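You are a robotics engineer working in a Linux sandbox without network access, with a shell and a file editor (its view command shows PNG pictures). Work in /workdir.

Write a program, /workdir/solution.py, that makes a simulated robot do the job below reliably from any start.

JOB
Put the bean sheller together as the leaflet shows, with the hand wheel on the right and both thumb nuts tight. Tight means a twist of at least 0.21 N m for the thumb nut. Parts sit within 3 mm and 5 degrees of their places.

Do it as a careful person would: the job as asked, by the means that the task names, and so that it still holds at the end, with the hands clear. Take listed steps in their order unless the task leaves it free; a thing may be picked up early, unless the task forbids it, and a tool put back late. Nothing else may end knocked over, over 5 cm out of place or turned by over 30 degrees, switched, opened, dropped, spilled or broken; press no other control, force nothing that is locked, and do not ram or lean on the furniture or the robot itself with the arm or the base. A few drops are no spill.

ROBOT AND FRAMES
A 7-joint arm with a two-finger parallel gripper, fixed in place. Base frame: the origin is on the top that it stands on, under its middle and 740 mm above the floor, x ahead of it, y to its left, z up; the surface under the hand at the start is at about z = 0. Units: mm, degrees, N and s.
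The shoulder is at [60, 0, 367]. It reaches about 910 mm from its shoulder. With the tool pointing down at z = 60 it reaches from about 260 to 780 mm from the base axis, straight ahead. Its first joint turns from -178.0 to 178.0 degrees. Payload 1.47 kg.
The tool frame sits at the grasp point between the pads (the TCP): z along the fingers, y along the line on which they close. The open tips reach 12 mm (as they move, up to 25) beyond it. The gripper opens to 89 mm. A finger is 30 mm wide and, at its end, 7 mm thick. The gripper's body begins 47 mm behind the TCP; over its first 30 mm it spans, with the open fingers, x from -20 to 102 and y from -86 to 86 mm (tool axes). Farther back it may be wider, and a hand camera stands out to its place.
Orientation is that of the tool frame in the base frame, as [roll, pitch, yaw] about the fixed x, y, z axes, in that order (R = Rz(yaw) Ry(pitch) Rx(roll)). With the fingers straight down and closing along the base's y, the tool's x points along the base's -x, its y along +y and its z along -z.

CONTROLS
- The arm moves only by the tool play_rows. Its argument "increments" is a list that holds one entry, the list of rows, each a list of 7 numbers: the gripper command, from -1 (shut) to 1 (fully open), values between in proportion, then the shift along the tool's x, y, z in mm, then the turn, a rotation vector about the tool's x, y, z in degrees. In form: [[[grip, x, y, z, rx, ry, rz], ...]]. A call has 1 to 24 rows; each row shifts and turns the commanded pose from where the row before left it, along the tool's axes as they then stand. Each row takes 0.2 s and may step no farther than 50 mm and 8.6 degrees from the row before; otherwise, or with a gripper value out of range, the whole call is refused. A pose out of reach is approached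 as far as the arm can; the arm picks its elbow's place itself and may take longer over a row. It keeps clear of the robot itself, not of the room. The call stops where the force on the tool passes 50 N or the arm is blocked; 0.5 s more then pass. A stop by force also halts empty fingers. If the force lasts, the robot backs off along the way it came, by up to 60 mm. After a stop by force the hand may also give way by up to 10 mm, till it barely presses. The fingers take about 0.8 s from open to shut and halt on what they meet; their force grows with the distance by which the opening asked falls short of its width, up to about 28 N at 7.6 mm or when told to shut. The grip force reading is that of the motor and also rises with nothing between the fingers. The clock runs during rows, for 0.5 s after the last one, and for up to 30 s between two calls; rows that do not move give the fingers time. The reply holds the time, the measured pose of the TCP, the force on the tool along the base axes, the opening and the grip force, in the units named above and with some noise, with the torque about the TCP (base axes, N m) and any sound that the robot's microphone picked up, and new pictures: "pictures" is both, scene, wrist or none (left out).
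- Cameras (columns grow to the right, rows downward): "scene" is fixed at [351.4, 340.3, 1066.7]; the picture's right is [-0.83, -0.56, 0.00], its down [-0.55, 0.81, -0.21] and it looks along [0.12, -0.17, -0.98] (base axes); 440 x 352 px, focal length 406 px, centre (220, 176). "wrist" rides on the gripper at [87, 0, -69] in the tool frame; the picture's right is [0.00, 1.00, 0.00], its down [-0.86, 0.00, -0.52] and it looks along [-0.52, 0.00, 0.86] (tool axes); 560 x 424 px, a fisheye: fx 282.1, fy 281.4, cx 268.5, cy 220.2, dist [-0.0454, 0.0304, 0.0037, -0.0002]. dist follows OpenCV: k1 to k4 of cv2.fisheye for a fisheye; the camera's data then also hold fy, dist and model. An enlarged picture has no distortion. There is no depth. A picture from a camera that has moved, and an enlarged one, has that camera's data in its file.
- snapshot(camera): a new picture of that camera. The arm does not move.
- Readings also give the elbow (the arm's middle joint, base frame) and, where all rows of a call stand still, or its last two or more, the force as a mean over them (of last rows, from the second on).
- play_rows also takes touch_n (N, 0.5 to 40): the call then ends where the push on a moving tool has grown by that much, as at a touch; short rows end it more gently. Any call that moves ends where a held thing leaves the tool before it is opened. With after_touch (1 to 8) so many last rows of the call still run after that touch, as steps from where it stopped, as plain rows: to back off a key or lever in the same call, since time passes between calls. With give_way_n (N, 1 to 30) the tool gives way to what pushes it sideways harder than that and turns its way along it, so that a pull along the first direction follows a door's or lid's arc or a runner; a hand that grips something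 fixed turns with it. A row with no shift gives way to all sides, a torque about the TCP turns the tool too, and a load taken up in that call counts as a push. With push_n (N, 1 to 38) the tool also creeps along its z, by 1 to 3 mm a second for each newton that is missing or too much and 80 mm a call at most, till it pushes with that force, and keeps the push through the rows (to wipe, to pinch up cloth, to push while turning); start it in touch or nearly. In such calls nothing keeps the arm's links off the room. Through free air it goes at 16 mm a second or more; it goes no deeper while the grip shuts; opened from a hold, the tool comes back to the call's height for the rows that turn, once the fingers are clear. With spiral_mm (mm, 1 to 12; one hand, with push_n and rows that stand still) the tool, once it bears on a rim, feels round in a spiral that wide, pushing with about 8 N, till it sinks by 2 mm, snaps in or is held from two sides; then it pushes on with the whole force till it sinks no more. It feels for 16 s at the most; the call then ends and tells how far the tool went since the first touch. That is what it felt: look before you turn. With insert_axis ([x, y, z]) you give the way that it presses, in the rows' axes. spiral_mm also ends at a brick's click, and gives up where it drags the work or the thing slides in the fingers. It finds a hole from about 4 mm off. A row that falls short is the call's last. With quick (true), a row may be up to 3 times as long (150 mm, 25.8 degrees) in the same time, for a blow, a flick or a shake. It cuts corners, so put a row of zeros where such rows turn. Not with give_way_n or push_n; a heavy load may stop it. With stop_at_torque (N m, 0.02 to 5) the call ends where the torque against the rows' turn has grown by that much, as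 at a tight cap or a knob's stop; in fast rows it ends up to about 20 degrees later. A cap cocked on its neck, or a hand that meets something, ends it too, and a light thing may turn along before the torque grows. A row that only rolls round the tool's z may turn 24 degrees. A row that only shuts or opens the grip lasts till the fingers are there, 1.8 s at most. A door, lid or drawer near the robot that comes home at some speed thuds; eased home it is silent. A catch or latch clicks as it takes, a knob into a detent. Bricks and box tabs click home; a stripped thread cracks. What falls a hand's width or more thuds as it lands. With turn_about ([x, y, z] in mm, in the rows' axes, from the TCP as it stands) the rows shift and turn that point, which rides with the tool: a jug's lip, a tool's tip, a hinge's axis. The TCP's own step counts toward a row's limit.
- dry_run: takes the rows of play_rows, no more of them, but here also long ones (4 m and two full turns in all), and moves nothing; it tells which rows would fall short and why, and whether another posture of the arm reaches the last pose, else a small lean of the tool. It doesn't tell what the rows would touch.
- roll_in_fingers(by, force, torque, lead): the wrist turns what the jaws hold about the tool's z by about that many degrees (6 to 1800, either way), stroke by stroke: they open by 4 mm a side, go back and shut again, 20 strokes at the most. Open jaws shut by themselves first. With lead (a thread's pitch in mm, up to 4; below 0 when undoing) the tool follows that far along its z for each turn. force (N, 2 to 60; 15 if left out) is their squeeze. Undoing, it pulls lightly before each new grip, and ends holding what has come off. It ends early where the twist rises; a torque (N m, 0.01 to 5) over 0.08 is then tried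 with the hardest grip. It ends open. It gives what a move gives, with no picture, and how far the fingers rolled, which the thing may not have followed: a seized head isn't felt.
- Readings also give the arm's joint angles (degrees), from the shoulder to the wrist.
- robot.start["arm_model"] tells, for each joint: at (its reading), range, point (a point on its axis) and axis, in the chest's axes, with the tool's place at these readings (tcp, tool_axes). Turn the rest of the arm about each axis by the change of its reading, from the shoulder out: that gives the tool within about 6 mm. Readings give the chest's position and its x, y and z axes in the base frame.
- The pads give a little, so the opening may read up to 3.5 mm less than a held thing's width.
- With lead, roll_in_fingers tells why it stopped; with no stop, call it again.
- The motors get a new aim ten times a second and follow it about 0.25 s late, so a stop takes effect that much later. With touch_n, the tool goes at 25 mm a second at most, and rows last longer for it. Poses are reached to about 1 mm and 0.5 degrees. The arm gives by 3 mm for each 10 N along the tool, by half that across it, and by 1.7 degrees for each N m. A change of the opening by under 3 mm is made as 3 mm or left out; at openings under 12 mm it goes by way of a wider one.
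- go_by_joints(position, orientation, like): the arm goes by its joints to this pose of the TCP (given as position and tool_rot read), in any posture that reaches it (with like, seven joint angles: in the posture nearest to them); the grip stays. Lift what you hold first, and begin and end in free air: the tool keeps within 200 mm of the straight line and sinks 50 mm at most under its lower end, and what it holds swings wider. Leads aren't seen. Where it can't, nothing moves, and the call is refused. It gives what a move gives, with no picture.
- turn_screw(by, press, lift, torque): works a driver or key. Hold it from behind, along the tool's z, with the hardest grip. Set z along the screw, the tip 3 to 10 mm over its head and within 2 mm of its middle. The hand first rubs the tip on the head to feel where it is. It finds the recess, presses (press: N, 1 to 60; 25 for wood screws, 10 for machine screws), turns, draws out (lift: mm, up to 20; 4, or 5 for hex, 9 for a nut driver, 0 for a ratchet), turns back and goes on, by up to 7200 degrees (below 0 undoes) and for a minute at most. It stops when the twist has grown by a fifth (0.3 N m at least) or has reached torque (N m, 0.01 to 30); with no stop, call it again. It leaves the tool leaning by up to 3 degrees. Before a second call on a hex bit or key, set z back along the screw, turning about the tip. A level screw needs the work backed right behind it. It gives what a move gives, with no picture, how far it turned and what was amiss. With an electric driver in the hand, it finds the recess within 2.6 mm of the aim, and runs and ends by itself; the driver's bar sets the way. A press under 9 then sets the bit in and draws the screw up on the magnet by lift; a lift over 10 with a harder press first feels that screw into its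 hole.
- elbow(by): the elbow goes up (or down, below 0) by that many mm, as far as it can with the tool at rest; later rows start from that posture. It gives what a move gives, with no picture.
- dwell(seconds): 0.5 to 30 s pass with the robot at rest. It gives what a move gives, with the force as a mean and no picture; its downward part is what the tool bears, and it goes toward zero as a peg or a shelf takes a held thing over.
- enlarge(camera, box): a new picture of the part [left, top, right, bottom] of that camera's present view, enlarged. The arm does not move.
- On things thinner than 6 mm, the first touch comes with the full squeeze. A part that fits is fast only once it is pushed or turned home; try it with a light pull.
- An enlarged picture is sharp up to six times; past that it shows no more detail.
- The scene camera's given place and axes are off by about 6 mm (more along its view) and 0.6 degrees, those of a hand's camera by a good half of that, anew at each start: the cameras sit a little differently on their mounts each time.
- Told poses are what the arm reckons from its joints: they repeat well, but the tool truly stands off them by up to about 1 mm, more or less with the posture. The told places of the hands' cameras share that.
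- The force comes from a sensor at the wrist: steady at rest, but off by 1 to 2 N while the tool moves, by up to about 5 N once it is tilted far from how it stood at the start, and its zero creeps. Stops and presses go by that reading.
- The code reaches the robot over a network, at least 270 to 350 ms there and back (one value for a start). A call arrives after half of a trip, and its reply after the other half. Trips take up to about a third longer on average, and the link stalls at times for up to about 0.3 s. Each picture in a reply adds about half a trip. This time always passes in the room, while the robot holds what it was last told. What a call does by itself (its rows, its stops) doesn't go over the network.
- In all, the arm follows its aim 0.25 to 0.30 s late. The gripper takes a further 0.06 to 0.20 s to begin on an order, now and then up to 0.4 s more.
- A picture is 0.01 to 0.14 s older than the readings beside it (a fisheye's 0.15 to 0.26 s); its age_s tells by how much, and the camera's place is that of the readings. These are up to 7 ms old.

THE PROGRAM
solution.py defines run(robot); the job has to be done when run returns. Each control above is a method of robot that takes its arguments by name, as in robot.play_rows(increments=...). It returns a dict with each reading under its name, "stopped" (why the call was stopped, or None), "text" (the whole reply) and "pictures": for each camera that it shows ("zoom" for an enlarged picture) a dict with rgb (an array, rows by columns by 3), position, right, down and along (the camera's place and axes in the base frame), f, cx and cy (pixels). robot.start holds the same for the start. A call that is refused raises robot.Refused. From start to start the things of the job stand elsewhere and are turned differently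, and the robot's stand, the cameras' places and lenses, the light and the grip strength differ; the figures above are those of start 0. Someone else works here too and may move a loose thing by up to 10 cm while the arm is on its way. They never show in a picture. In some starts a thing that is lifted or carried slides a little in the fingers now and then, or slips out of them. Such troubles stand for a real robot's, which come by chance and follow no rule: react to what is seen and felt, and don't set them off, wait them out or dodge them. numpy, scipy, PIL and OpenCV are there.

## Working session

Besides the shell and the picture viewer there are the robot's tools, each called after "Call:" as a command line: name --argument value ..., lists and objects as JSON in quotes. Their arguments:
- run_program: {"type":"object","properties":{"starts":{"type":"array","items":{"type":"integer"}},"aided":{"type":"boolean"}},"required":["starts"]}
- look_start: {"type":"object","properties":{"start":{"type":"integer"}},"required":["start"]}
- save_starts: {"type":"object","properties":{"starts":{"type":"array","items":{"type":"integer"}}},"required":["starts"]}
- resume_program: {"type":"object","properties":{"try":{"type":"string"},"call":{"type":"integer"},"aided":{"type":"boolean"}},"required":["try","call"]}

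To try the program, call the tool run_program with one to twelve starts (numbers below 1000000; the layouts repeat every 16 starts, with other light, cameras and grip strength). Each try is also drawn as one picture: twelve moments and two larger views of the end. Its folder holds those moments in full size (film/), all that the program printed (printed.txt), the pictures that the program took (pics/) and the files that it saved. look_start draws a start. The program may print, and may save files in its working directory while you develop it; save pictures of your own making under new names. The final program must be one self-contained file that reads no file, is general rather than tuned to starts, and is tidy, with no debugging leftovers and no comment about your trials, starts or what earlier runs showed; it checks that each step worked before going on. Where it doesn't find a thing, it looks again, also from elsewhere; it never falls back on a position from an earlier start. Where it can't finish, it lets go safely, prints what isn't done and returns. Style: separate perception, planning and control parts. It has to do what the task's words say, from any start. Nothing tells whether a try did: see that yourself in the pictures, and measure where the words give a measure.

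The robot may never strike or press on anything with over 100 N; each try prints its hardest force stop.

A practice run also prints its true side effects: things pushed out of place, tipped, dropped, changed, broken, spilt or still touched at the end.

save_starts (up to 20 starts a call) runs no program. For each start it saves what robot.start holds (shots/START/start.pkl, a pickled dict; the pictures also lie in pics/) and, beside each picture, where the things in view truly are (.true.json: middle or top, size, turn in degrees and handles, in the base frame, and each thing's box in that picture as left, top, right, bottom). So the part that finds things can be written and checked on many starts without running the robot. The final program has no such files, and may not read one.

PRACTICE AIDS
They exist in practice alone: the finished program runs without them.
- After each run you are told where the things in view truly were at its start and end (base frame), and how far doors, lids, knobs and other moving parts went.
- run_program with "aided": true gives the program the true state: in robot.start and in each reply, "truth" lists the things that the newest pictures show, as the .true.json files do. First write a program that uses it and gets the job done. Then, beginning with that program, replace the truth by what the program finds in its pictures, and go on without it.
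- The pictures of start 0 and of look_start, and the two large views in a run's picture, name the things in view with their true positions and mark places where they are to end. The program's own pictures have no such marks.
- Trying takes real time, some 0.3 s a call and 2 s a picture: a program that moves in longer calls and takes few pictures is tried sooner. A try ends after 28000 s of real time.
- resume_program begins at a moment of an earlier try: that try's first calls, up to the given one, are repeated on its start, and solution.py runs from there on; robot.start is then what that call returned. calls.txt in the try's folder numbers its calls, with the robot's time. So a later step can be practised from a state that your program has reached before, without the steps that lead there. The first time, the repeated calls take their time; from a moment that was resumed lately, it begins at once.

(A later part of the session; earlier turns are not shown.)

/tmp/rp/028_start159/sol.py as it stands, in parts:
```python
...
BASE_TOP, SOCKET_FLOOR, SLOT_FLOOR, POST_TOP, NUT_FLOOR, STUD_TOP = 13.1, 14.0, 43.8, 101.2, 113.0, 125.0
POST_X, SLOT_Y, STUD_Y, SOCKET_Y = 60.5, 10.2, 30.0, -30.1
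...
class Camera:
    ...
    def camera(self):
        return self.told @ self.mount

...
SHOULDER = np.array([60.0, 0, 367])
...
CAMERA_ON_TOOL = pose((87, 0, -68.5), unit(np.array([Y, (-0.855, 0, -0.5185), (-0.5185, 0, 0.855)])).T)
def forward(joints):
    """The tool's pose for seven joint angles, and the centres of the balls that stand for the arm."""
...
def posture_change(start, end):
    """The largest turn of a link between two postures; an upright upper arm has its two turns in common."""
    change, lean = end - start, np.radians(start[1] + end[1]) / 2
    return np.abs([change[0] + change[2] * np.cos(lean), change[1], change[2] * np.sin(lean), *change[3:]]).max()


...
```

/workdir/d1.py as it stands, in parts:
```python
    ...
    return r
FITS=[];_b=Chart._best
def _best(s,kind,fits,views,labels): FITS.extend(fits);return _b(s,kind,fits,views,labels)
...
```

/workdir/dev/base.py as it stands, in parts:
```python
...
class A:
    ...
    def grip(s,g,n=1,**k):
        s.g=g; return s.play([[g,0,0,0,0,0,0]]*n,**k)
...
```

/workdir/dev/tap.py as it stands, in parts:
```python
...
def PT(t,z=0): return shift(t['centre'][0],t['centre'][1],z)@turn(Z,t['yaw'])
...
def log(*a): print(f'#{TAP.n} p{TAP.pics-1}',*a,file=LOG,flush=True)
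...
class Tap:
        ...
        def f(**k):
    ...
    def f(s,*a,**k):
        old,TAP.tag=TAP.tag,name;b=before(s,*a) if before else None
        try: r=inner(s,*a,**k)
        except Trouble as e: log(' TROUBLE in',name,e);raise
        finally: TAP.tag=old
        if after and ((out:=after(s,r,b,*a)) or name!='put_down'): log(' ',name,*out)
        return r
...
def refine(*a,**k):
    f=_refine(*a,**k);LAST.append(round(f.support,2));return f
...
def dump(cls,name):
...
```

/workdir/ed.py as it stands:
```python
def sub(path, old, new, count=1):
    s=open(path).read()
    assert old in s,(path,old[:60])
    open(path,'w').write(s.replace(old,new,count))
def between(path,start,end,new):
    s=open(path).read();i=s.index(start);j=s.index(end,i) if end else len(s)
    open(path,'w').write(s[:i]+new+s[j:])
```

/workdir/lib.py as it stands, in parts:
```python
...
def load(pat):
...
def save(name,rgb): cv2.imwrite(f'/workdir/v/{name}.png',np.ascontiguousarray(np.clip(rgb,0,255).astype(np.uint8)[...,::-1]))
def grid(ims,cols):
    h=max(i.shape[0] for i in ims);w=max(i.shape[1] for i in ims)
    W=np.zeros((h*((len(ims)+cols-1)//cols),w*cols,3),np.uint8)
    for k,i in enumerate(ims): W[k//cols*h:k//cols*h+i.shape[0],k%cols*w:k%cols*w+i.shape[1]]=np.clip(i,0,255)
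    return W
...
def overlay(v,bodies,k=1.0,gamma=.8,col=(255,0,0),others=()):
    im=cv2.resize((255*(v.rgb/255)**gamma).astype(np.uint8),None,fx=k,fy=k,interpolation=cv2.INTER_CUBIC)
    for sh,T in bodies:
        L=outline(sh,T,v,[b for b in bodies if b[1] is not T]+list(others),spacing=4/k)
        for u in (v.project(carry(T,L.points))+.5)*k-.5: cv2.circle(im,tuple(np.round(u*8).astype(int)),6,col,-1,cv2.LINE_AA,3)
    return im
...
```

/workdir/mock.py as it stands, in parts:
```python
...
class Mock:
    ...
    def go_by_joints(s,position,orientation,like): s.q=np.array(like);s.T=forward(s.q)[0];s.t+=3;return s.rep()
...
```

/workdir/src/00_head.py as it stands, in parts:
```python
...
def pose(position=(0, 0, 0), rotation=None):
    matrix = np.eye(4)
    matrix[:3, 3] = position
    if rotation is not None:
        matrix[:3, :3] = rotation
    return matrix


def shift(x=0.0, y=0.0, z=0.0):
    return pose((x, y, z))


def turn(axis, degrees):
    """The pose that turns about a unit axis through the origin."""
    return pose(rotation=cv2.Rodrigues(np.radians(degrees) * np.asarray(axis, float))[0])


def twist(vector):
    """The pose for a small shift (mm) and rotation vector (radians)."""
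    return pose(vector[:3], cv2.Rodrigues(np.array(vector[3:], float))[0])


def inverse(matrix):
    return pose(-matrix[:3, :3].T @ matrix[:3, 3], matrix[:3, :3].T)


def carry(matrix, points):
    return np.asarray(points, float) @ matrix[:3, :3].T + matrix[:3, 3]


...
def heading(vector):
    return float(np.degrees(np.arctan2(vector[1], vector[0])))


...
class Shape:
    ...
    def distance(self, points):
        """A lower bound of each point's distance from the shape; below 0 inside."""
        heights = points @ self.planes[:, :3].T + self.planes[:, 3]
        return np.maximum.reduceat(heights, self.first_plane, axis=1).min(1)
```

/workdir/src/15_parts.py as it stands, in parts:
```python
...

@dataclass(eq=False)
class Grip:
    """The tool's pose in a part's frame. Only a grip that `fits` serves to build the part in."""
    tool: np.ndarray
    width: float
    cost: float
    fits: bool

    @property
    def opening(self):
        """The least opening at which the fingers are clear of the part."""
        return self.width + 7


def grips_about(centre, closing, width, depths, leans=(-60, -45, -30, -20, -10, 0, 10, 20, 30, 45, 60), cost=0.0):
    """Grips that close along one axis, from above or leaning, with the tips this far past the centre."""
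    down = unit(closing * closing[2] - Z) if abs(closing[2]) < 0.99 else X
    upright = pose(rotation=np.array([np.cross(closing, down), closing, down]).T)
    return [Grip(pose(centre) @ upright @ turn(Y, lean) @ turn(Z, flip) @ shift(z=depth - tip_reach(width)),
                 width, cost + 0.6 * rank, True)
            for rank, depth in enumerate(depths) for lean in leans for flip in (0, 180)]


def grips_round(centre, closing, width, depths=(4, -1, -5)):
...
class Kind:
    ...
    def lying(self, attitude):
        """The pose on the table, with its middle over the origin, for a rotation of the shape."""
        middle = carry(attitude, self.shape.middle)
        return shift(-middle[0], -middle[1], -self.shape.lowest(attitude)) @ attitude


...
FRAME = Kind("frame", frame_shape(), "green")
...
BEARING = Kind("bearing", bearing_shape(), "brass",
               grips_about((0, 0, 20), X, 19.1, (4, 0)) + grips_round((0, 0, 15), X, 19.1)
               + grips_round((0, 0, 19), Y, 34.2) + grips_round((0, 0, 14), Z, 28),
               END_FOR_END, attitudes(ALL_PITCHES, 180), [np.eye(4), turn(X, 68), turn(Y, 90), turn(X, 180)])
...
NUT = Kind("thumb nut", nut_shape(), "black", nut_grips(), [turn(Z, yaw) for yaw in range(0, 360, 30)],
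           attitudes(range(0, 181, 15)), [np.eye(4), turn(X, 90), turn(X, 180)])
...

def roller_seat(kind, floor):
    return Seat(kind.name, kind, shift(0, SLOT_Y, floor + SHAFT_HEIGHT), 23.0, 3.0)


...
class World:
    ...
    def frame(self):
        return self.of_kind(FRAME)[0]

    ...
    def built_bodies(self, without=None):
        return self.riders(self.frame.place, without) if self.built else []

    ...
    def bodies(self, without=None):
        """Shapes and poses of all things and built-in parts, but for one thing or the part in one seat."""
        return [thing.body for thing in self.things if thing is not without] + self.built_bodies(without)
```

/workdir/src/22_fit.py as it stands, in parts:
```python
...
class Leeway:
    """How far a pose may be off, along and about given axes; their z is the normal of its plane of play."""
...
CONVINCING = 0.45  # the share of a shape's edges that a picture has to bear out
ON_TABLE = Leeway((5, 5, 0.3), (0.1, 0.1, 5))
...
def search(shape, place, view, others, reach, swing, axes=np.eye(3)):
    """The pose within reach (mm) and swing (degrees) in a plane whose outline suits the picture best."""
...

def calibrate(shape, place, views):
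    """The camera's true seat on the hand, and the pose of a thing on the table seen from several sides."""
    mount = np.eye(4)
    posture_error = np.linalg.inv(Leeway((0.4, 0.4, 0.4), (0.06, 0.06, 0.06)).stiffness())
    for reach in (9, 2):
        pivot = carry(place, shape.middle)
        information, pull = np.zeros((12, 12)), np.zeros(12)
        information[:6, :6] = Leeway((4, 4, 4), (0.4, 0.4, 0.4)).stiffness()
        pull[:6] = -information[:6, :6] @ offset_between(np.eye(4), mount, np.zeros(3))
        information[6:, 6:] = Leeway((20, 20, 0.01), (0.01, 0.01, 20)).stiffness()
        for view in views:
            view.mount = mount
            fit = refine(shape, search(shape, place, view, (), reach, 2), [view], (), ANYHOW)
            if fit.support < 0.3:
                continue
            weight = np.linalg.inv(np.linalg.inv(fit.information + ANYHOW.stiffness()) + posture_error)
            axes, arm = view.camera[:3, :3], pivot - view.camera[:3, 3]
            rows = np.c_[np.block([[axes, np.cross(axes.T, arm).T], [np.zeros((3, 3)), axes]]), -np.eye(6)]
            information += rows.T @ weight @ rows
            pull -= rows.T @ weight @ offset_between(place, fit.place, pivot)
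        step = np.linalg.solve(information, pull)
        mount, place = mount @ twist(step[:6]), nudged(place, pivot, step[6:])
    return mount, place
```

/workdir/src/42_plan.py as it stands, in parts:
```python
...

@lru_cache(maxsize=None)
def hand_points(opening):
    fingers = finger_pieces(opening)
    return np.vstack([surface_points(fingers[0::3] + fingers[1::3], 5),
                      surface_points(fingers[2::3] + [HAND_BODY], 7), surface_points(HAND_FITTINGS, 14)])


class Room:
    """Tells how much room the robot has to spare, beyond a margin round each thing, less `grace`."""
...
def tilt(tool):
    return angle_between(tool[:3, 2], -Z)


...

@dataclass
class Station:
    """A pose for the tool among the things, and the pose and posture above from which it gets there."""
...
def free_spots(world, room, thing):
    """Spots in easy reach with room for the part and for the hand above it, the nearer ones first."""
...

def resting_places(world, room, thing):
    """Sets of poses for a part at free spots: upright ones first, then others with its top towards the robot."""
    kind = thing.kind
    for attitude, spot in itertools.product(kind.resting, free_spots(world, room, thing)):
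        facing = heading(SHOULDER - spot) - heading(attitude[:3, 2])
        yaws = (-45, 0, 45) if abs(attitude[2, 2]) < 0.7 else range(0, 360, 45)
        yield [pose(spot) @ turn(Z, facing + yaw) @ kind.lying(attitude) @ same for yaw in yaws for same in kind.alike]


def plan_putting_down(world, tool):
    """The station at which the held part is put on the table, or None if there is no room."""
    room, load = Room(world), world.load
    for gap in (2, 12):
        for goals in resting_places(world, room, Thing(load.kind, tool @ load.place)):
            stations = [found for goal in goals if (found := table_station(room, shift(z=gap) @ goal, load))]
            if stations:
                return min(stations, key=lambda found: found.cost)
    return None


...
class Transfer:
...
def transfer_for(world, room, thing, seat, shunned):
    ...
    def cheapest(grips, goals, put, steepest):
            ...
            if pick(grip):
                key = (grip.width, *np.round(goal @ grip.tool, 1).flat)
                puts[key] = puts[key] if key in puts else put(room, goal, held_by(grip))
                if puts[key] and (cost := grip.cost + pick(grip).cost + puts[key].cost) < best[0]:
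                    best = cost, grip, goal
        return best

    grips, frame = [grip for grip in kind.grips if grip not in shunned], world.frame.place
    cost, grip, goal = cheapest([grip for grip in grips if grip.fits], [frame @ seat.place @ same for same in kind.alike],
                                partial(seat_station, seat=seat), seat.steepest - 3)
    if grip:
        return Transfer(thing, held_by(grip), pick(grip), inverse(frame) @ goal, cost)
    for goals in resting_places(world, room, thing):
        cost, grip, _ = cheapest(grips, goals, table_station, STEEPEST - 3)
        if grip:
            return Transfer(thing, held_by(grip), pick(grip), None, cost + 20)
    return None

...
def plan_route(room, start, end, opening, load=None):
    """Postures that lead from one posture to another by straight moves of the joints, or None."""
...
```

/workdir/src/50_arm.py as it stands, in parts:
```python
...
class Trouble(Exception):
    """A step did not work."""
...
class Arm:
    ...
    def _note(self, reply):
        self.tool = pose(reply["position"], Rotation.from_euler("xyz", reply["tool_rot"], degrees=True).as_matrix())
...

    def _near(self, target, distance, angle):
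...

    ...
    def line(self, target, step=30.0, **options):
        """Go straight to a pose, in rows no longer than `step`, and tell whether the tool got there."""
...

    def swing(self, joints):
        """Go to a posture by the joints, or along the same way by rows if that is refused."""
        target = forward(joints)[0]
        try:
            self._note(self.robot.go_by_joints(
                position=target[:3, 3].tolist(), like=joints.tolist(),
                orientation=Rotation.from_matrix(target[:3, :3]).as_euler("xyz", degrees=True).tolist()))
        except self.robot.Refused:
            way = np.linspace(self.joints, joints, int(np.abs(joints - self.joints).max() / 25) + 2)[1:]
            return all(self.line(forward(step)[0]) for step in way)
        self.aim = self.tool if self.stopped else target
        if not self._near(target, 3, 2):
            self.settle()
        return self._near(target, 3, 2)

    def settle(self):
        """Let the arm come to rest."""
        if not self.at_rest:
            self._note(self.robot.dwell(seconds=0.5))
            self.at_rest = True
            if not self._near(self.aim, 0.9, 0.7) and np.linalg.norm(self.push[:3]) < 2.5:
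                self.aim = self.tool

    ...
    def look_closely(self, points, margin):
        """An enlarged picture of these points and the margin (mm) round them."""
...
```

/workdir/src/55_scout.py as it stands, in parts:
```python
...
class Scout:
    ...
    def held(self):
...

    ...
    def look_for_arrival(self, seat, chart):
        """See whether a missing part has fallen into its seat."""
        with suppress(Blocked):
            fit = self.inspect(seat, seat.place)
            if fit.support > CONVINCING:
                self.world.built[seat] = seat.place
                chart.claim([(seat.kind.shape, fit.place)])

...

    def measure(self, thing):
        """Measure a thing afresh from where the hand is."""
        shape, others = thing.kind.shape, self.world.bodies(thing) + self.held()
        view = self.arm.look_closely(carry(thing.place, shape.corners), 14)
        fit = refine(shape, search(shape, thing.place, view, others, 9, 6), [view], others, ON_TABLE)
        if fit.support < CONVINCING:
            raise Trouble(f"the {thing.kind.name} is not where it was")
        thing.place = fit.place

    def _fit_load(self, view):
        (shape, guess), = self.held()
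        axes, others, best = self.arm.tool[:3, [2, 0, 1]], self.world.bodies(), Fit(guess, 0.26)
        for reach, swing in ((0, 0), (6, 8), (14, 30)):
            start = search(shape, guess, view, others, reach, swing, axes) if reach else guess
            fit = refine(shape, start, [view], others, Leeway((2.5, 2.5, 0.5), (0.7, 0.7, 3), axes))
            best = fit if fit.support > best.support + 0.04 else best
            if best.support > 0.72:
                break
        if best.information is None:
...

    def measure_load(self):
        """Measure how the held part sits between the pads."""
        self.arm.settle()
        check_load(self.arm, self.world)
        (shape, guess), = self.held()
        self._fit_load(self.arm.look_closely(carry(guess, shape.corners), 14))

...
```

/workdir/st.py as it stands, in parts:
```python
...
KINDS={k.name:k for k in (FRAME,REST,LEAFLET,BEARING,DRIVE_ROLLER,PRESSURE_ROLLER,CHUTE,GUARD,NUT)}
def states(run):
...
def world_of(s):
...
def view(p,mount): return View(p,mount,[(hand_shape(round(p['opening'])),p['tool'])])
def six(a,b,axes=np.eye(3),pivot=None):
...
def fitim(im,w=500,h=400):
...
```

```bash
cd /workdir && python3 - <<'EOF'
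from ed import *
sub('d1.py',"FITS=[];_b","import lib;lib.agreement=agreement\nFITS=[];_b")
EOF
python3 d1.py; python3 d1.py "[16]"
```

```text
0 thumb nut 90 3.1s -> t90 d[-0.3  0.2  0.1] low 0.2 || 0.71 0.76 t90 d0.3 | 0.70 0.77 t90 d0.3 | 0.70 0.77 t90 d0.3 | 0.68 0.77 t90 d0.4
1 thumb nut 0 2.1s -> t1 d[-0.7  0.2 -0.4] low 118.5 || 0.77 0.91 t1 d0.8 | 0.77 0.91 t1 d0.8 | 0.52 0.91 t179 d5.5 | 0.52 0.91 t179 d5.5
2 bearing 0 5.6s -> t1 d[-2.4  1.4 -1.2] low 12.7 || 0.62 0.77 t1 d3.0 | 0.60 0.78 t1 d2.9 | 0.47 0.58 t178 d2.6 | 0.44 0.57 t122 d5.2
3 bearing 90 4.8s -> t90 d[-0.   1.  -1.1] low -1.2 || 0.78 0.95 t90 d1.5 | 0.77 0.95 t90 d1.5 | 0.60 0.88 t88 d1.3 | 0.62 0.76 t101 d1.2
4 bearing 90 6.0s -> t90 d[-0.7  1.6 -0.7] low -0.4 || 0.64 0.82 t90 d1.9 | 0.64 0.83 t90 d1.9 | 0.64 0.82 t90 d1.9 | 0.64 0.83 t90 d1.8
5 bearing 0 4.8s -> t0 d[-0.5  1.9 -0.8] low -1.0 || 0.57 0.87 t0 d2.2 | 0.56 0.86 t0 d2.2 | 0.56 0.87 t0 d2.2 | 0.36 0.71 t180 d1.8
6 pressure roller 126 1.9s -> t12 d[-0.9  0.9  0.2] low 82.9 || 0.69 0.92 t12 d1.3
7 thumb nut 0 3.0s -> t1 d[ 0.2 -0.3 -1.1] low -1.2 || 0.74 0.88 t1 d1.1 | 0.74 0.88 t1 d1.1 | 0.72 0.87 t0 d0.9 | 0.48 0.88 t179 d4.8
8 thumb nut 180 3.2s -> t179 d[ 0.  -0.5 -1. ] low -1.3 || 0.72 0.90 t1 d6.9 | 0.54 0.90 t179 d1.2 | 0.53 0.90 t180 d1.0 | 0.37 0.89 t130 d3.1
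9 thumb nut 50 3.0s -> t52 d[ 0.6 -1.9  0. ] low 0.1 || 0.68 0.82 t52 d2.0 | 0.49 0.75 t129 d4.5 | 0.43 0.79 t11 d3.4 | 0.42 0.79 t10 d3.3
10 thumb nut 0 2.0s -> t1 d[ 0.6 -1.9 -0. ] low 118.9 || 0.79 0.92 t1 d2.0 | 0.53 0.92 t179 d6.1 | 0.53 0.92 t179 d6.1 | 0.46 0.87 t47 d3.6
11 bearing 90 4.6s -> t92 d[ 0.3 -2.3  1.8] low 1.2 || 0.61 0.92 t92 d2.9 | 0.49 0.91 t88 d2.6 | 0.49 0.91 t88 d2.6 | 0.42 0.87 t87 d2.6
12 bearing 0 4.6s -> t0 d[ 1.5 -0.2  0.9] low 0.9 || 0.77 0.91 t0 d1.8 | 0.76 0.91 t0 d1.7 | 0.45 0.73 t103 d1.1 | 0.43 0.75 t104 d2.5
13 bearing 90 4.8s -> t90 d[ 1.9 -0.6 -0.2] low 0.1 || 0.73 0.94 t90 d2.0 | 0.73 0.94 t90 d2.0 | 0.73 0.94 t90 d2.0 | 0.73 0.94 t90 d2.0
14 chute 79 3.9s -> t78 d[ 1.1 -0.6 -0.6] low -0.9 || 0.60 0.92 t78 d1.4 | 0.59 0.92 t79 d1.4 | 0.41 0.88 t78 d1.7
15 pressure roller 97 1.8s -> t8 d[ 0.7 -1.4  0.6] low 0.4 || 0.72 0.92 t8 d1.7 | 0.71 0.92 t4 d1.6 | 0.57 0.90 t0 d1.9 | 0.38 0.64 t0 d124.7
16 bearing 0 4.7s -> t100 d[0.4 2.2 3. ] low -2.6 || 0.36 0.60 t100 d3.7
17 thumb nut 0 2.9s -> t1 d[ 0.5  0.5 -0.5] low -0.5 || 0.80 0.88 t1 d0.9 | 0.79 0.88 t0 d0.8 | 0.50 0.88 t180 d5.4 | 0.43 0.89 t180 d4.4
18 drive roller 138 2.1s -> t9 d[ 0.9 -0.9 -1.3] low -1.0 || 0.58 0.84 t9 d1.8 | 0.58 0.84 t8 d1.7 | 0.57 0.85 t8 d1.8 | 0.49 0.72 t11 d18.0
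16 bearing 0 4.8s -> t100 d[0.5 2.2 3. ] low -2.6 || 0.36 0.60 t100 d3.7
```

View /workdir/v/pv.png

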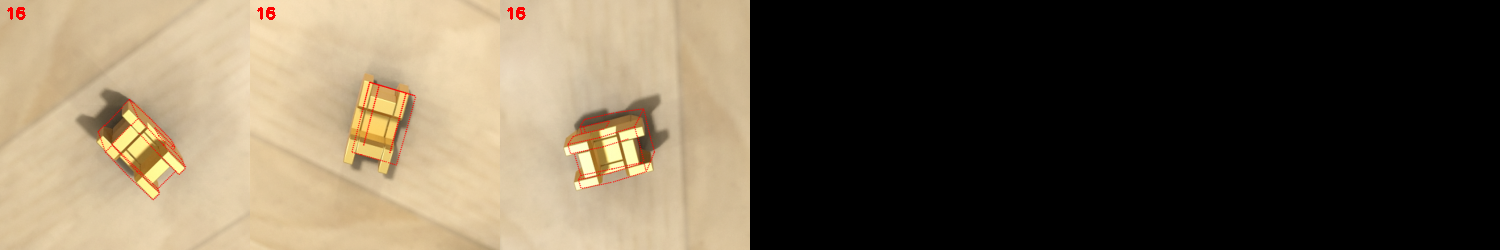

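```bash
cd /workdir && cat > d3.py <<'EOF'
from st import *
D=pickle.load(open('drops.pkl','rb'))
for i in (16,5,12,17):
    x=D[i];kind=KINDS[x['kind']];t=x['truth'];print(i,six(np.eye(4),x['mount']))
    for p in x['shots']:
        v=view(p,x['mount']);T=PT(t);f=refine(kind.shape,search(kind.shape,T,v,(),8,8),[v],(),ON_TABLE);print('  ',six(T,f.place),round(f.support,2),v.camera[:3,3].round(),round(heading(p['tool'][:3,0])))
EOF
python3 d3.py; grep -h calibrate runs/031_*/log.txt;  grep -B8 calibrate runs/031_start177/log.txt | cut -c1-200; grep -h "  measure [bt]" runs/031_start177/log.txt | head -20
```

```text
16 [ 1.6 -4.5 -4.2  0.1  0.2  0.1]
   [-0.1  2.5 -0.4  0.  -0.1  0.4] 0.72 [ 472. -277.  400.] -34
   [ 1.6 -0.4 -0.3  0.1  0.1  0.9] 0.67 [ 313. -265.  400.] -154
   [-1.5 -0.3 -0.4 -0.  -0.   0.7] 0.7 [ 404. -133.  400.] 86
5 [-1.5 -2.1 -6.7 -0.2 -0.   0. ]
   [-0.5  2.  -0.2 -0.  -0.   0.1] 0.88 [697. 271. 404.] 23
   [-0.1  1.6 -0.2  0.1 -0.   0.1] 0.92 [603. 142. 403.] -97
   [-1.1  1.6 -0.1 -0.   0.   0. ] 0.66 [538. 288. 403.] 143
   [-0.4  1.4 -0.   0.  -0.   0. ] 0.88 [687. 180. 403.] -37
12 [-2.7  1.2 -8.6 -0.4  0.1  0.1]
   [ 1.5 -0.6 -0.4 -0.   0.  -0.5] 0.9 [185. 401. 407.] 72
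   [ 1.3  0.  -0.2  0.1 -0.1 -0.4] 0.83 [222. 249. 406.] -48
   [ 1.7 -0.3 -0.2  0.   0.  -0.4] 0.72 [ 73. 292. 406.] -168
   [ 1.2 -0.1 -0.2 -0.  -0.1 -0.4] 0.83 [247. 336. 406.] 12
17 [  0.3  -1.1 -10.7  -0.   -0.1  -0.1]
   [ 0.6  0.6 -0.1 -0.  -0.   9.5] 0.8 [675. -48. 408.] -4
   [  0.6   0.4  -0.2  -0.    0.  -12.3] 0.81 [ 529. -118.  407.] -124
   [ 0.4  0.5 -0.3  0.  -0.  12.6] 0.78 [542.  44. 407.] 115
#53 p15   calibrate [ 1.9  0.8  1.7 -0.3  0.2  0.1]
#52 p15   calibrate [ 1.6 -4.5 -4.2  0.1  0.2  0.1]
#52 p15   calibrate [ -0.9   2.4 -12.2  -0.    0.1   0. ]
#46 p13   calibrate [-1.4  1.6  0.6 -0.4 -0.3 -0.1]
#53 p15   calibrate [  0.3  -1.1 -10.7  -0.   -0.1  -0.1]
#54 p15   calibrate [-1.5  0.2 -3.1  0.1 -0.1 -0.1]
#0 p-1 SEAT left lower bearing 0.0
#43 p12   _best frame 1 [307. 245.  62.] 0.73 0.90 0.50 t0 -> t0 -9 -1 -1 -0 0 BAD
#52 p15   calibrate [ 1.6 -4.5 -4.2  0.1  0.2  0.1]
#123 p36   measure bearing [-1.6  1.2 -0.1 -0.   0.   0.1] [0.84]
#126 p37   measure bearing [ 0.2  0.   0.1 -0.1 -0.  -0. ] [0.83]
#205 p45   measure bearing [-2.2  0.9 -0.3  0.  -0.   0.1] [0.82]
#208 p46   measure bearing [-0.1  0.  -0.  -0.1 -0.  -0.1] [0.84]
#320 p62   measure bearing [ 0.4  0.2 -0.3  0.   0.1 -0.1] [0.84]
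#323 p63   measure bearing [ 0.   0.   0.1 -0.   0.1  0.1] [0.87]
#340 p65   measure bearing [ 1.9 -0.3 -0.3  0.  -0.  -0.6] [0.85]
#343 p66   measure bearing [-0.2 -0.4 -0.2  0.1  0.  -0. ] [0.85]
#410 p74   measure bearing [ 1.7 -2.9 -0.6 -0.1 -0.   0.3] [0.8]
#413 p75   measure bearing [-0.1  1.  -0.4  0.   0.   0. ] [0.82]
#736 p169   measure bearing [-0.6 -0.1  0.   0.  -0.3 -1.4] [0.54]
#739 p170   measure bearing [ 0.4  0.2 -0.2  0.1  0.1  0.7] [0.51]
#756 p172   measure bearing [-0.6 -3.   0.2 -0.1  0.  -1.4] [0.59]
#759 p173   measure bearing [-0.1  0.1 -0.  -0.1  0.1  0.2] [0.58]
```

```bash
cd /workdir && cat > c3.py <<'EOF'
from st import *
import os
for run in sorted(os.path.basename(p) for p in glob.glob('runs/031_*')):
    S=load(run);st=states(run);sv=[s for s in st if s[0]=='survey'][0];w=world_of(sv[3]);M=sv[3]['mount']
    n=int([l for l in open(f'runs/{run}/log.txt') if 'calibrate' in l][0].split()[1][1:])
    t=[t for p in S[:n+1] for t in p['truth'] or [] if t['name']=='sheller frame'][0];print(run,six(np.eye(4),M),t['centre'])
    for p in S[n-2:n+1]:
        v=view(p,M);T=PT(t);f=refine(FRAME.shape,search(FRAME.shape,T,v,(),8,3),[v],(),ON_TABLE);print('  ',p['tag'],six(T,f.place),round(f.support,2),v.camera[:3,3].round(),round(heading(p['tool'][:3,0])))
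EOF
python3 c3.py
```

```text
031_start176 [ 1.9  0.8  1.7 -0.3  0.2  0.1] [534.0, 58.0, 63.0]
   calibrate [-1.1  0.5 -0.2  0.  -0.   0.4] 0.73 [501. -16. 398.] -112
   calibrate [-1.1  0.5  0.5  0.1 -0.   0.5] 0.69 [620.  71. 397.] 7
   calibrate [-1.   0.4  0.2  0.1 -0.   0.4] 0.72 [485. 131. 398.] 127
031_start177 [ 1.6 -4.5 -4.2  0.1  0.2  0.1] [316.0, 246.0, 63.0]
   calibrate [ 0.5  1.8 -0.7 -0.  -0.  -0.2] 0.77 [329. 156. 399.] -75
   calibrate [-2.3  0.9 -0.2  0.  -0.  -0.2] 0.73 [374. 309. 400.] 45
   calibrate [ 0.1 -1.1 -0.3  0.  -0.1 -0.1] 0.71 [218. 271. 400.] 164
031_start178 [ -0.9   2.4 -12.2  -0.    0.1   0. ] [279.0, 112.0, 63.0]
   calibrate [-0.2  1.1 -0.9 -0.1 -0.2  0.5] 0.68 [350.  63. 407.] -93
   calibrate [-0.8 -0.8 -1.   0.1 -0.1  0.4] 0.6 [432. 193. 407.] 27
   calibrate [ 1.  -0.3 -0.8  0.  -0.1  0.4] 0.74 [278. 199. 406.] 147
031_start179 [-1.4  1.6  0.6 -0.4 -0.3 -0.1] [289.0, -175.0, 63.0]
   calibrate [-1.   0.1 -0.5 -0.  -0.1 -0.6] 0.77 [ 241. -237.  399.] -158
   calibrate [-1.   0.5 -0.4 -0.   0.  -0.5] 0.67 [ 387. -255.  399.] -38
   calibrate [-0.6  0.5 -0.1  0.  -0.1 -0.6] 0.77 [ 330. -119.  399.] 82
031_start180 [  0.3  -1.1 -10.7  -0.   -0.1  -0.1] [507.0, 80.0, 63.0]
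   calibrate [ 0.6  0.4  0.1  0.  -0.1 -0.2] 0.74 [470. -10. 407.] -110
   calibrate [ 0.7  0.6 -0.3  0.  -0.1 -0.1] 0.73 [594.  94. 406.] 10
   calibrate [ 0.9  0.5 -0.2  0.  -0.  -0.2] 0.68 [443. 149. 407.] 130
031_start181 [-1.5  0.2 -3.1  0.1 -0.1 -0.1] [291.0, 4.0, 63.0]
   calibrate [-0.8 -0.2 -0.3  0.  -0.  -0.3] 0.74 [348. -75. 401.] -120
   calibrate [-1.1  0.1 -0.1  0.  -0.  -0.4] 0.65 [479.   4. 401.] 0
   calibrate [-0.9  0.2  0.1  0.  -0.  -0.3] 0.73 [345.  77. 402.] 120
```

```bash
cd /workdir && sed -i 's/for reach in (9, 2):/for reach in (12, 8, 4, 2):/' src/22_fit.py && cat > c3.py <<'EOF'
from st import *
import os
for run in sorted(os.path.basename(p) for p in glob.glob('runs/031_*')):
    S=load(run);st=states(run);sv=[s for s in st if s[0]=='survey'][0];w=world_of(sv[3]);M0=sv[3]['mount']
    n=int([l for l in open(f'runs/{run}/log.txt') if 'calibrate' in l][0].split()[1][1:])
    t=[t for p in S[:n+1] for t in p['truth'] or [] if t['name']=='sheller frame'][0]
    V=[view(p,np.eye(4)) for p in S[n-2:n+1]];v=view(S[n-3],np.eye(4));T=PT(t)
    g=refine(FRAME.shape,search(FRAME.shape,T,v,(),12,3),[v],(),ON_TABLE).place
    t0=time.time();M,pl=calibrate(FRAME.shape,g,V);print(run,six(np.eye(4),M0),six(np.eye(4),M),six(T,g),six(T,pl),round(time.time()-t0,1))
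    for p in S[n-2:n+1]:
        v=view(p,M);f=refine(FRAME.shape,search(FRAME.shape,T,v,(),8,3),[v],(),ON_TABLE);print('  ',p['tag'],six(T,f.place),round(f.support,2))
EOF
python3 c3.py
```

```text
031_start176 [ 1.9  0.8  1.7 -0.3  0.2  0.1] [ 1.9  0.8  1.7 -0.3  0.2  0.1] [ 2.3  4.3  0.5  0.2 -0.2  0.5] [-0.9  0.5  0.5  0.2 -0.1  0.4] 1.3
   calibrate [-1.1  0.5 -0.2  0.  -0.   0.4] 0.73
   calibrate [-1.1  0.5  0.5  0.1 -0.   0.5] 0.69
   calibrate [-1.   0.4  0.2  0.1 -0.   0.4] 0.72
031_start177 [ 1.6 -4.5 -4.2  0.1  0.2  0.1] [ 2.8 -5.3 -5.3  0.   0.2  0.1] [-9.1 -1.4 -0.5  0.   0.1 -0.1] [-0.6  0.6 -0.5  0.   0.1 -0.1] 1.2
   calibrate [-0.6  0.5 -0.4 -0.  -0.  -0.1] 0.78
   calibrate [-0.6  0.6  0.1  0.  -0.  -0.1] 0.73
   calibrate [-0.6  0.5 -0.4 -0.  -0.  -0.1] 0.72
031_start178 [ -0.9   2.4 -12.2  -0.    0.1   0. ] [ -1.7   2.  -15.4  -0.1   0.1   0.1] [ 2.6  3.2 -0.3 -0.  -0.1 -0.4] [-0.6 -0.3 -0.3 -0.  -0.1  0.4] 1.3
   calibrate [-0.3 -0.4  0.  -0.  -0.1  0.4] 0.73
   calibrate [-0.5 -0.4 -0.4 -0.1 -0.1  0.5] 0.7
   calibrate [-0.6 -0.1 -0.  -0.  -0.1  0.4] 0.79
031_start179 [-1.4  1.6  0.6 -0.4 -0.3 -0.1] [-1.4  1.6  0.6 -0.4 -0.3 -0.1] [ 0.4 -5.3 -0.8 -0.1 -0.  -0.5] [-0.9  0.3 -0.8 -0.1 -0.  -0.6] 1.2
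   calibrate [-1.   0.1 -0.5 -0.  -0.1 -0.6] 0.77
   calibrate [-1.   0.5 -0.4 -0.   0.  -0.5] 0.67
   calibrate [-0.6  0.5 -0.1  0.  -0.1 -0.6] 0.77
031_start180 [  0.3  -1.1 -10.7  -0.   -0.1  -0.1] [  0.4  -1.1 -10.7  -0.   -0.1  -0.1] [-4.6 -1.7 -0.2 -0.1 -0.  -0.7] [ 0.7  0.4 -0.2 -0.1 -0.  -0.2] 1.2
   calibrate [ 0.6  0.4  0.1  0.  -0.1 -0.2] 0.74
   calibrate [ 0.7  0.6 -0.3  0.  -0.1 -0.1] 0.73
   calibrate [ 0.9  0.5 -0.2  0.  -0.  -0.2] 0.68
031_start181 [-1.5  0.2 -3.1  0.1 -0.1 -0.1] [-1.5  0.2 -3.1  0.1 -0.1 -0.1] [-1.3 -2.9 -0.4 -0.1 -0.1 -0.7] [-1.  -0.  -0.4 -0.1 -0.1 -0.3] 1.3
   calibrate [-0.8 -0.2 -0.3  0.  -0.  -0.3] 0.74
   calibrate [-1.1  0.1 -0.1  0.  -0.  -0.4] 0.65
   calibrate [-0.9  0.2  0.1  0.  -0.  -0.3] 0.73
```

```bash
cd /workdir && sed -i 's/information\[:6, :6\] = Leeway((4, 4, 4), (0.4, 0.4, 0.4))/information[:6, :6] = Leeway((4, 4, 8), (0.4, 0.4, 0.4))/; s/for reach in (12, 8, 4, 2):/for reach in (12, 8, 6, 4, 2):/' src/22_fit.py && python3 c3.py | grep 031; for s in 176 178 180; do grep -A1 "  pick \[" runs/031_start$s/log.txt | grep measure_load | sed 's/.*measure_load//' | tr '\n' ' ' | cut -c1-600; echo; done
```

```text
031_start176 [ 1.9  0.8  1.7 -0.3  0.2  0.1] [ 1.9  0.8  1.7 -0.3  0.2  0.1] [ 2.3  4.3  0.5  0.2 -0.2  0.5] [-0.9  0.5  0.5  0.2 -0.1  0.4] 1.6
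031_start177 [ 1.6 -4.5 -4.2  0.1  0.2  0.1] [ 2.8 -5.3 -5.3  0.   0.2  0.1] [-9.1 -1.4 -0.5  0.   0.1 -0.1] [-0.6  0.6 -0.5  0.   0.  -0.1] 1.5
031_start178 [ -0.9   2.4 -12.2  -0.    0.1   0. ] [ -1.8   2.  -15.4  -0.1   0.1   0.1] [ 2.6  3.2 -0.3 -0.  -0.1 -0.4] [-0.6 -0.3 -0.3 -0.  -0.1  0.4] 1.5
031_start179 [-1.4  1.6  0.6 -0.4 -0.3 -0.1] [-1.4  1.6  0.6 -0.4 -0.3 -0.1] [ 0.4 -5.3 -0.8 -0.1 -0.  -0.5] [-0.9  0.3 -0.8 -0.1 -0.  -0.6] 1.5
031_start180 [  0.3  -1.1 -10.7  -0.   -0.1  -0.1] [  0.3  -1.  -10.7   0.   -0.1  -0.1] [-4.6 -1.7 -0.2 -0.1 -0.  -0.7] [ 0.7  0.4 -0.2 -0.1 -0.  -0.2] 1.6
031_start181 [-1.5  0.2 -3.1  0.1 -0.1 -0.1] [-1.5  0.2 -3.1  0.1 -0.2 -0.1] [-1.3 -2.9 -0.4 -0.1 -0.1 -0.7] [-1.  -0.  -0.4 -0.1 -0.1 -0.3] 1.5
 [-0.2 -0.1 -0.8  0.  -0.5 -0.9] [0.85]  [ 0.6  0.1 -1.1  0.1 -0.2 -0.5] [0.86]  [ 1.1  0.1 -0.2  0.1 -0.2 -0.2] [0.62, 0.62, 0.64]  [-0.2 -0.3 -0.4 -0.1  0.1 -0.5] [0.87]  [-0.4  0.  -0.3  0.5 -0.2 -0.5] [0.85]  [ 0.1  0.2 -0.5  0.2  0.3 -0.3] [0.63, 0.64, 0.17]  [-0.7 -0.3 -0.3 -0.1 -0.4 -0.4] [0.52, 0.51, 0.51]  [ 1.4  0.1  0.6 -0.1 -0.6 -0.3] [0.84]  [ 0.2 -0.4 -0.9 -0.3  0.1  0. ] [0.86]  [ 0.5  0.1 -1.2  0.  -0.   0. ] [0.77]  [ 0.3  0.  -1.9 -0.2  0.5  0.1] [0.89] 

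 [0.  0.3 0.8 0.5 0.6 0.3] [0.83]  [-1.   0.8  0.5 -0.1  0.  -0. ] [0.88]  [-0.8  1.5 -0.6 -0.2 -0.3  0. ] [0.7, 0.48, 0.47]  [-0.8  0.8  0.1  0.4  0.   0.2] [0.86]  [-0.2  1.2  0.2  0.4 -0.2 -0.1] [0.87]  [ 0.8  0.1 -0.3 -0.2 -0.1  0. ] [0.67, 0.67, 0.67]  [-0.8  1.4  0.2 -0.3 -0.4  0.1] [0.61, 0.6, 0.6]  [-0.2  1.3  0.   0.2 -0.3  0.2] [0.8]  [-0.1  0.2  0.3  0.1  0.6 -0.1] [0.88]  [ 0.2  1.2 -0.3 -0.   0.6 -0.1] [0.88] 

 [-0.4  0.2 -0.7 -0.1 -0.  -0.3] [0.87]  [-0.1  0.3 -0.8  0.   0.1 -0.2] [0.83]  [-0.2 -0.4  0.5 -0.  -1.2 -0.2] [0.7, 0.7, 0.73]  [-0.1  0.2 -0.8 -0.  -0.3 -0.2] [0.86]  [-0.2 -0.4 -0.5 -0.2  0.6 -0. ] [0.77]  [ 1.  -0.1 -0.5  0.   0.3  0. ] [0.63, 0.64, 0.64]  [-1.5 -0.6  0.3  0.1 -0.7  0.1] [0.57, 0.57, 0.56]  [-0.6  0.3  0.  -0.1 -0.2  0. ] [0.78]  [-0.5  0.1 -0.7 -0.   0.1 -0.1] [0.83]  [ 0.2  0.1 -0.4  0.2 -0.4  0. ] [0.79] 
```

```bash
cd /workdir && python3 - <<'EOF'
from st import *
D=pickle.load(open('drops.pkl','rb'));D[16]['mount']=twist(np.r_[2.8,-5.3,-5.3,np.radians([0,.2,.1])]);pickle.dump(D,open('drops.pkl','wb'))
from ed import *
# tracking: near first, wide only if clearly better
sub('src/22_fit.py','''def calibrate(shape''','''def track(shape, guess, view, others, leeway, ranges):
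    """The fit near a guess. A search over a wider (reach, swing) counts only if it does clearly better."""
    best = None
    for reach, swing in ranges:
        start = search(shape, guess, view, others, reach, swing, leeway.axes) if reach else guess
        fit = refine(shape, start, [view], others, leeway)
        best = fit if best is None or fit.support > best.support + 0.04 else best
        if best.support > 0.72:
            break
    return best


def calibrate(shape''')
between('src/55_scout.py','    def measure(self','    def measure_load','''    def measure(self, thing):
        """Measure a thing afresh from where the hand is."""
        shape, others = thing.kind.shape, self.world.bodies(thing) + self.held()
        view = self.arm.look_closely(carry(thing.place, shape.corners), 14)
        fit = track(shape, thing.place, view, others, ON_TABLE, ((4, 0), (9, 6)))
        if fit.support < CONVINCING:
            raise Trouble(f"the {thing.kind.name} is not where it was")
        thing.place = fit.place

    def _fit_load(self, view):
        (shape, guess), = self.held()
        between_pads = Leeway((2.5, 2.5, 0.5), (0.7, 0.7, 3), self.arm.tool[:3, [2, 0, 1]])
        fit = track(shape, guess, view, self.world.bodies(), between_pads, ((0, 0), (6, 8), (14, 30)))
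        if fit.support < 0.3:
            raise Trouble(f"the {self.world.load.kind.name} has moved in the fingers")
        self.world.load.place = inverse(self.arm.tool) @ fit.place

''')
EOF
python3 d1.py "[16]"; cat > t7.py <<'EOF'
# replay all measure() calls with track and compare
from st import *
import os
for run in sorted(os.path.basename(p) for p in glob.glob('runs/031_*')):
    S=load(run);out=[]
    for s in states(run):
        if s[0]!='measure' or s[3]['pics']==s[2]['pics']: continue
        w=world_of(s[2]);kind=KINDS[s[1][0]];p=S[s[3]['pics']-1];v=view(p,s[2]['mount'])
        oth=[t.body for t in w.things if not np.allclose(t.place,s[1][1])]+w.built_bodies()+([(w.load.kind.shape,p['tool']@w.load.place)] if w.load else [])
        a=refine(kind.shape,search(kind.shape,s[1][1],v,oth,9,6),[v],oth,ON_TABLE);b=track(kind.shape,s[1][1],v,oth,ON_TABLE,((4,0),(9,6)))
        d=six(a.place,b.place)
        if np.abs(d[:5 if kind is NUT else 6]).max()>.3: print(run,s[3]['pics']-1,kind.name,d,round(a.support,2),round(b.support,2),six(s[1][1],b.place))
EOF
python3 t7.py
```

```text
16 bearing 0 5.4s -> t0 d[0.  0.7 1.5] low 1.5 || 0.63 0.87 t0 d1.7 | 0.63 0.87 t0 d1.5 | 0.43 0.70 t98 d1.5 | 0.39 0.72 t180 d1.5
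031_start177 172 bearing [-4.   2.2  0.2 -0.1 -0.2 -0.7] 0.59 0.6 [-1.   1.2  0.  -0.  -0.1  0.7]
031_start178 77 frame [ 0.1  0.6  0.3  0.1 -0.   0.1] 0.71 0.72 [ 1.9 -1.1  0.3  0.2  0.1  0.2]
031_start181 69 drive roller [-5.3 -8.3 -0.  -0.   0.  -6.7] 0.03 0.01 [ 2.7  0.3 -0.   0.  -0.  -0.7]
```

```bash
cd /workdir && cat > t8.py <<'EOF'
from st import *
run='031_start181';S=load(run);s=[s for s in states(run) if s[0]=='measure' and s[3]['pics']==50][0]
w=world_of(s[2]);p=S[49];v=view(p,s[2]['mount']);T=s[1][1];oth=w.bodies(w.frame)+[(w.load.kind.shape,p['tool']@w.load.place)]
ims=[overlay(v,[(FRAME.shape,T)],others=oth)]
for r,sw in ((0,0),(4,0),(9,6)):
    f=refine(FRAME.shape,search(FRAME.shape,T,v,oth,r,sw) if r else T,[v],oth,ON_TABLE);print(six(T,f.place,T[:3,:3]),f.support)
ims.append(overlay(v,[(FRAME.shape,f.place)],others=oth));save('pv',grid([fitim(i,700,600) for i in ims],2))
print([t for t in p['truth'] if 'frame' in t['name']],T[:3,3],heading(T[:3,0]))
print([(i,t['centre'],t['yaw']) for i,q in enumerate(S[:60]) for t in q['truth'] or [] if 'frame' in t['name']][-22:])
EOF
python3 t8.py
```

```text
[ 2.  -2.  -0.2  0.   0.   3.2] 0.4609768841940521
[ 2.  -2.  -0.2  0.   0.   3.2] 0.4609768841940521
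[ 2.  -2.  -0.2  0.   0.   3.2] 0.4609768841940521
[{'name': 'sheller frame', 'centre': [291.0, 4.0, 63.0], 'size': [190.0, 120.0, 125.0], 'yaw': 41.0, 'tilt': 0, 'foot_top_z': [0.0, 125.0]}] [291.03   3.37   0.97] 40.606997736383406
[(38, [291.0, 4.0, 63.0], 41.0), (39, [291.0, 4.0, 63.0], 41.0), (40, [291.0, 4.0, 63.0], 41.0), (41, [291.0, 4.0, 63.0], 41.0), (42, [291.0, 4.0, 63.0], 41.0), (43, [291.0, 4.0, 63.0], 41.0), (44, [291.0, 4.0, 63.0], 41.0), (45, [291.0, 4.0, 63.0], 41.0), (46, [291.0, 4.0, 63.0], 41.0), (47, [291.0, 4.0, 63.0], 41.0), (48, [291.0, 4.0, 63.0], 41.0), (49, [291.0, 4.0, 63.0], 41.0), (50, [291.0, 4.0, 63.0], 41.0), (51, [291.0, 4.0, 63.0], 41.0), (52, [291.0, 4.0, 63.0], 41.0), (53, [289.0, 2.0, 63.0], 43.0), (54, [284.0, -2.0, 63.0], 44.0), (55, [284.0, -2.0, 63.0], 44.0), (56, [284.0, -2.0, 63.0], 44.0), (57, [284.0, -2.0, 63.0], 44.0), (58, [284.0, -2.0, 63.0], 44.0), (59, [284.0, -2.0, 63.0], 44.0)]
```

View /workdir/v/pv.png

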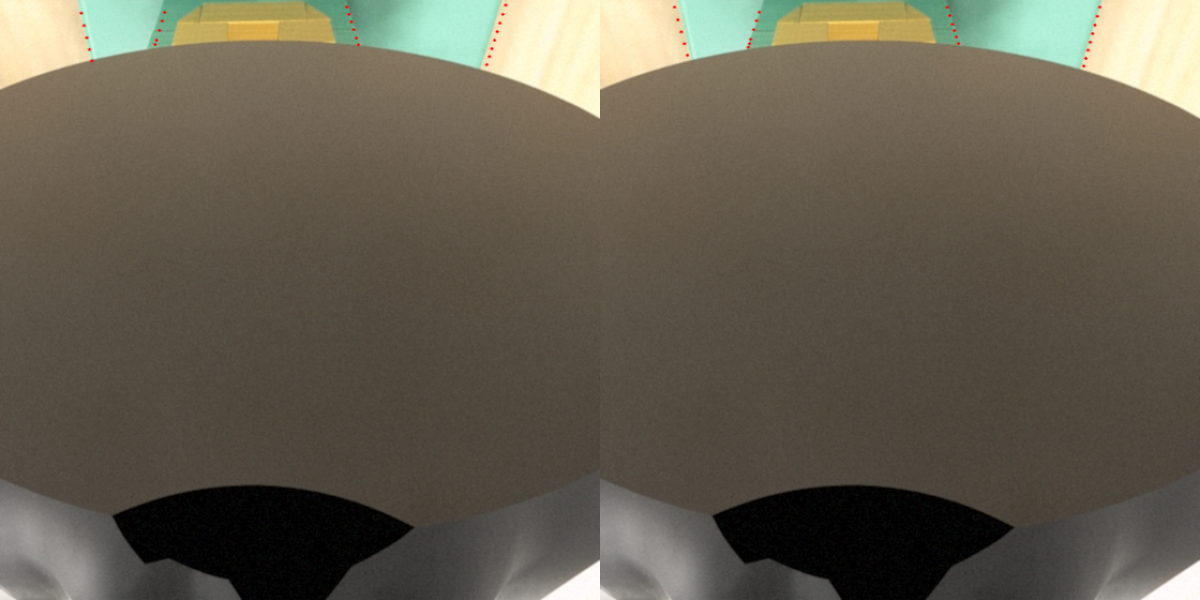

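```bash
cd /workdir && python3 - <<'EOF'
from ed import *
between('src/42_plan.py','def resting_places','def plan_putting_down','''def resting_places(world, room, thing):
    """Sets of poses for a part at free spots: the upright ones first, then others with its top towards the robot."""
    kind, spots = thing.kind, free_spots(world, room, thing)
    for attitude in kind.resting:
        yaws = (-45, 0, 45) if abs(attitude[2, 2]) < 0.7 else range(0, 360, 45)
        places = [pose(spot) @ turn(Z, heading(SHOULDER - spot) - heading(attitude[:3, 2]) + yaw) @ kind.lying(attitude) @ same
                  for spot in spots for yaw in yaws for same in kind.alike]
        yield list({tuple(place.round(2).flat): place for place in places}.values())


''')
sub('src/42_plan.py','''@dataclass
class Transfer''','''@lru_cache(maxsize=None)
def serves_to_build(kind, grip):
    """Whether a grip fits, and keeps the part far enough from the hand camera to leave a view of the frame."""
    return grip.fits and kind.shape.distance(carry(grip.tool, CAMERA_ON_TOOL[None, :3, 3]))[0] > 48


@dataclass
class Transfer''')
sub('src/42_plan.py','''    cost, grip, goal = cheapest([grip for grip in grips if grip.fits], [frame @ seat.place @ same for same in kind.alike],
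                                partial(seat_station, seat=seat), seat.steepest - 3)''','''    cost, grip, goal = cheapest([grip for grip in grips if serves_to_build(kind, grip)],
                                [frame @ seat.place @ same for same in kind.alike],
                                partial(seat_station, seat=seat), seat.steepest - 3)''')
between('src/50_arm.py','    def swing(self','    def settle','''    def _by_joints(self, joints):
        target = forward(joints)[0]
        self._note(self.robot.go_by_joints(
            position=target[:3, 3].tolist(), like=joints.tolist(),
            orientation=Rotation.from_matrix(target[:3, :3]).as_euler("xyz", degrees=True).tolist()))
        self.aim = self.tool if self.stopped else target
        if not self._near(target, 3, 2):
            self.settle()
        return self._near(target, 3, 2)

    def _short_swing(self, joints):
        try:
            arrived = self._by_joints(joints)
        except self.robot.Refused:
            arrived = self.line(forward(joints)[0])
        return arrived and posture_change(self.joints, joints) < 30

    def swing(self, joints):
        """Go to a posture by the joints, in short stages if that is refused, and tell whether the arm got there."""
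        try:
            return self._by_joints(joints)
        except self.robot.Refused:
            stages = np.linspace(self.joints, joints, int(np.abs(joints - self.joints).max() / 25) + 2)[1:]
            return all(self._short_swing(stage) for stage in stages)

''')
between('src/15_parts.py','@dataclass(eq=False)\nclass Seat','def roller_seat','''@dataclass(eq=False)
class Seat:
    """Where a part belongs in the frame, and heights over that: where it starts to enter, under which it
    has surely entered, and to which the hand must be able to bring it, leaning no more than `steepest`.
    The seat counts as filled if a picture bears out the share `shown` of the part's edges."""
    name: str
    kind: Kind
    place: np.ndarray
    entry: float
    entered: float = 2.0
    release: float = 0.0
    steepest: float = 50.0
    shown: float = 0.45


def bearing_seats(name, floor):
    entry = POST_TOP - floor
    return [Seat(f"{side} {name} bearing", BEARING, shift(x, SLOT_Y, floor), entry,
                 entered=entry - 7, release=entry - 19, steepest=25.0, shown=0.6)
            for side, x in (("left", -POST_X), ("right", POST_X))]


''')
sub('src/55_scout.py','''            if fit.support > CONVINCING:
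                self.world.built''','''            if fit.support > seat.shown:
                self.world.built''')
sub('src/60_job.py','if fit.support < CONVINCING:','if fit.support < seat.shown:')
EOF
cat > p3.py <<'EOF'
from st import *
for run in sys.argv[1:]:
  for s in states(run):
    if s[0]=='put_down' and s[2]['load']:
        w=world_of(s[2]);t0=time.time();st=plan_putting_down(w,s[2]['tool'])
        print(run,s[2]['call'],w.load.kind.name,round(time.time()-t0,1),st and (st.tool[:3,3].round(),round(tilt(st.tool)),round(st.cost,1),st.joints.round(),len(plan_route(Room(w),s[2]['joints'],st.joints,s[2]['opening'],w.load) or [])))
EOF
python3 p3.py 031_start177 031_start181; cat p1.py
```

```text
031_start177 330 bearing 0.5 (array([ 62., 495.,  41.]), 15, np.float64(0.4), array([89., 33.,  1., 94., -0., 67.,  0.]), 2)
031_start177 420 bearing 0.5 (array([ 370., -234.,   33.]), 61, np.float64(14.2), array([ -83.,   51.,  -36.,  129., -115.,  -88.,   -7.]), 6)
031_start177 746 bearing 0.5 (array([ 319., -218.,   34.]), 8, np.float64(0.1), array([-40., -15.,   0., 165.,   0.,  22.,  -1.]), 1)
031_start177 766 bearing 0.5 (array([ 320., -220.,   37.]), 1, np.float64(0.0), array([-41.,  -9.,   1., 156.,   0.,  32.,  -1.]), 1)
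031_start181 376 drive roller 1.2 (array([369., 309.,  38.]), 8, np.float64(0.1), array([ 47.,  16.,  -2., 122.,  -0.,  50.,   1.]), 1)
031_start181 523 bearing 0.5 (array([414., -95.,  42.]), 10, np.float64(0.2), array([-13., -13.,  -2., 163.,  -2.,  20.,   2.]), 1)
# offline planning test on the saved "bring" states
from st import *
for run in sys.argv[1:]:
    for name,arg,b,a,r in states(run):
        if name!='bring': continue
        w=world_of(b);seat=SEATS[arg]
        if w.load or not w.of_kind(seat.kind): print(run,seat.name,'none');continue
        t0=time.time();t=plan_transfer(w,seat,[])
        odd=[f'{angle_between(p.place[:3,2],Z):.0f}@{carry(inverse(w.frame.place),p.middle).round()}' for p in w.of_kind(seat.kind) if angle_between(p.place[:3,2],Z)>10]
        if t is None or t.place is None or odd or time.time()-t0>4 or t.cost>8: print(run,seat.name,f'{time.time()-t0:.1f}s',odd,t and (round(t.cost,1),'fit' if t.place is not None else 'stage',round(tilt(t.pick.tool)),t.load.grip.width,round(t.pick.spare,1)),flush=True)
```

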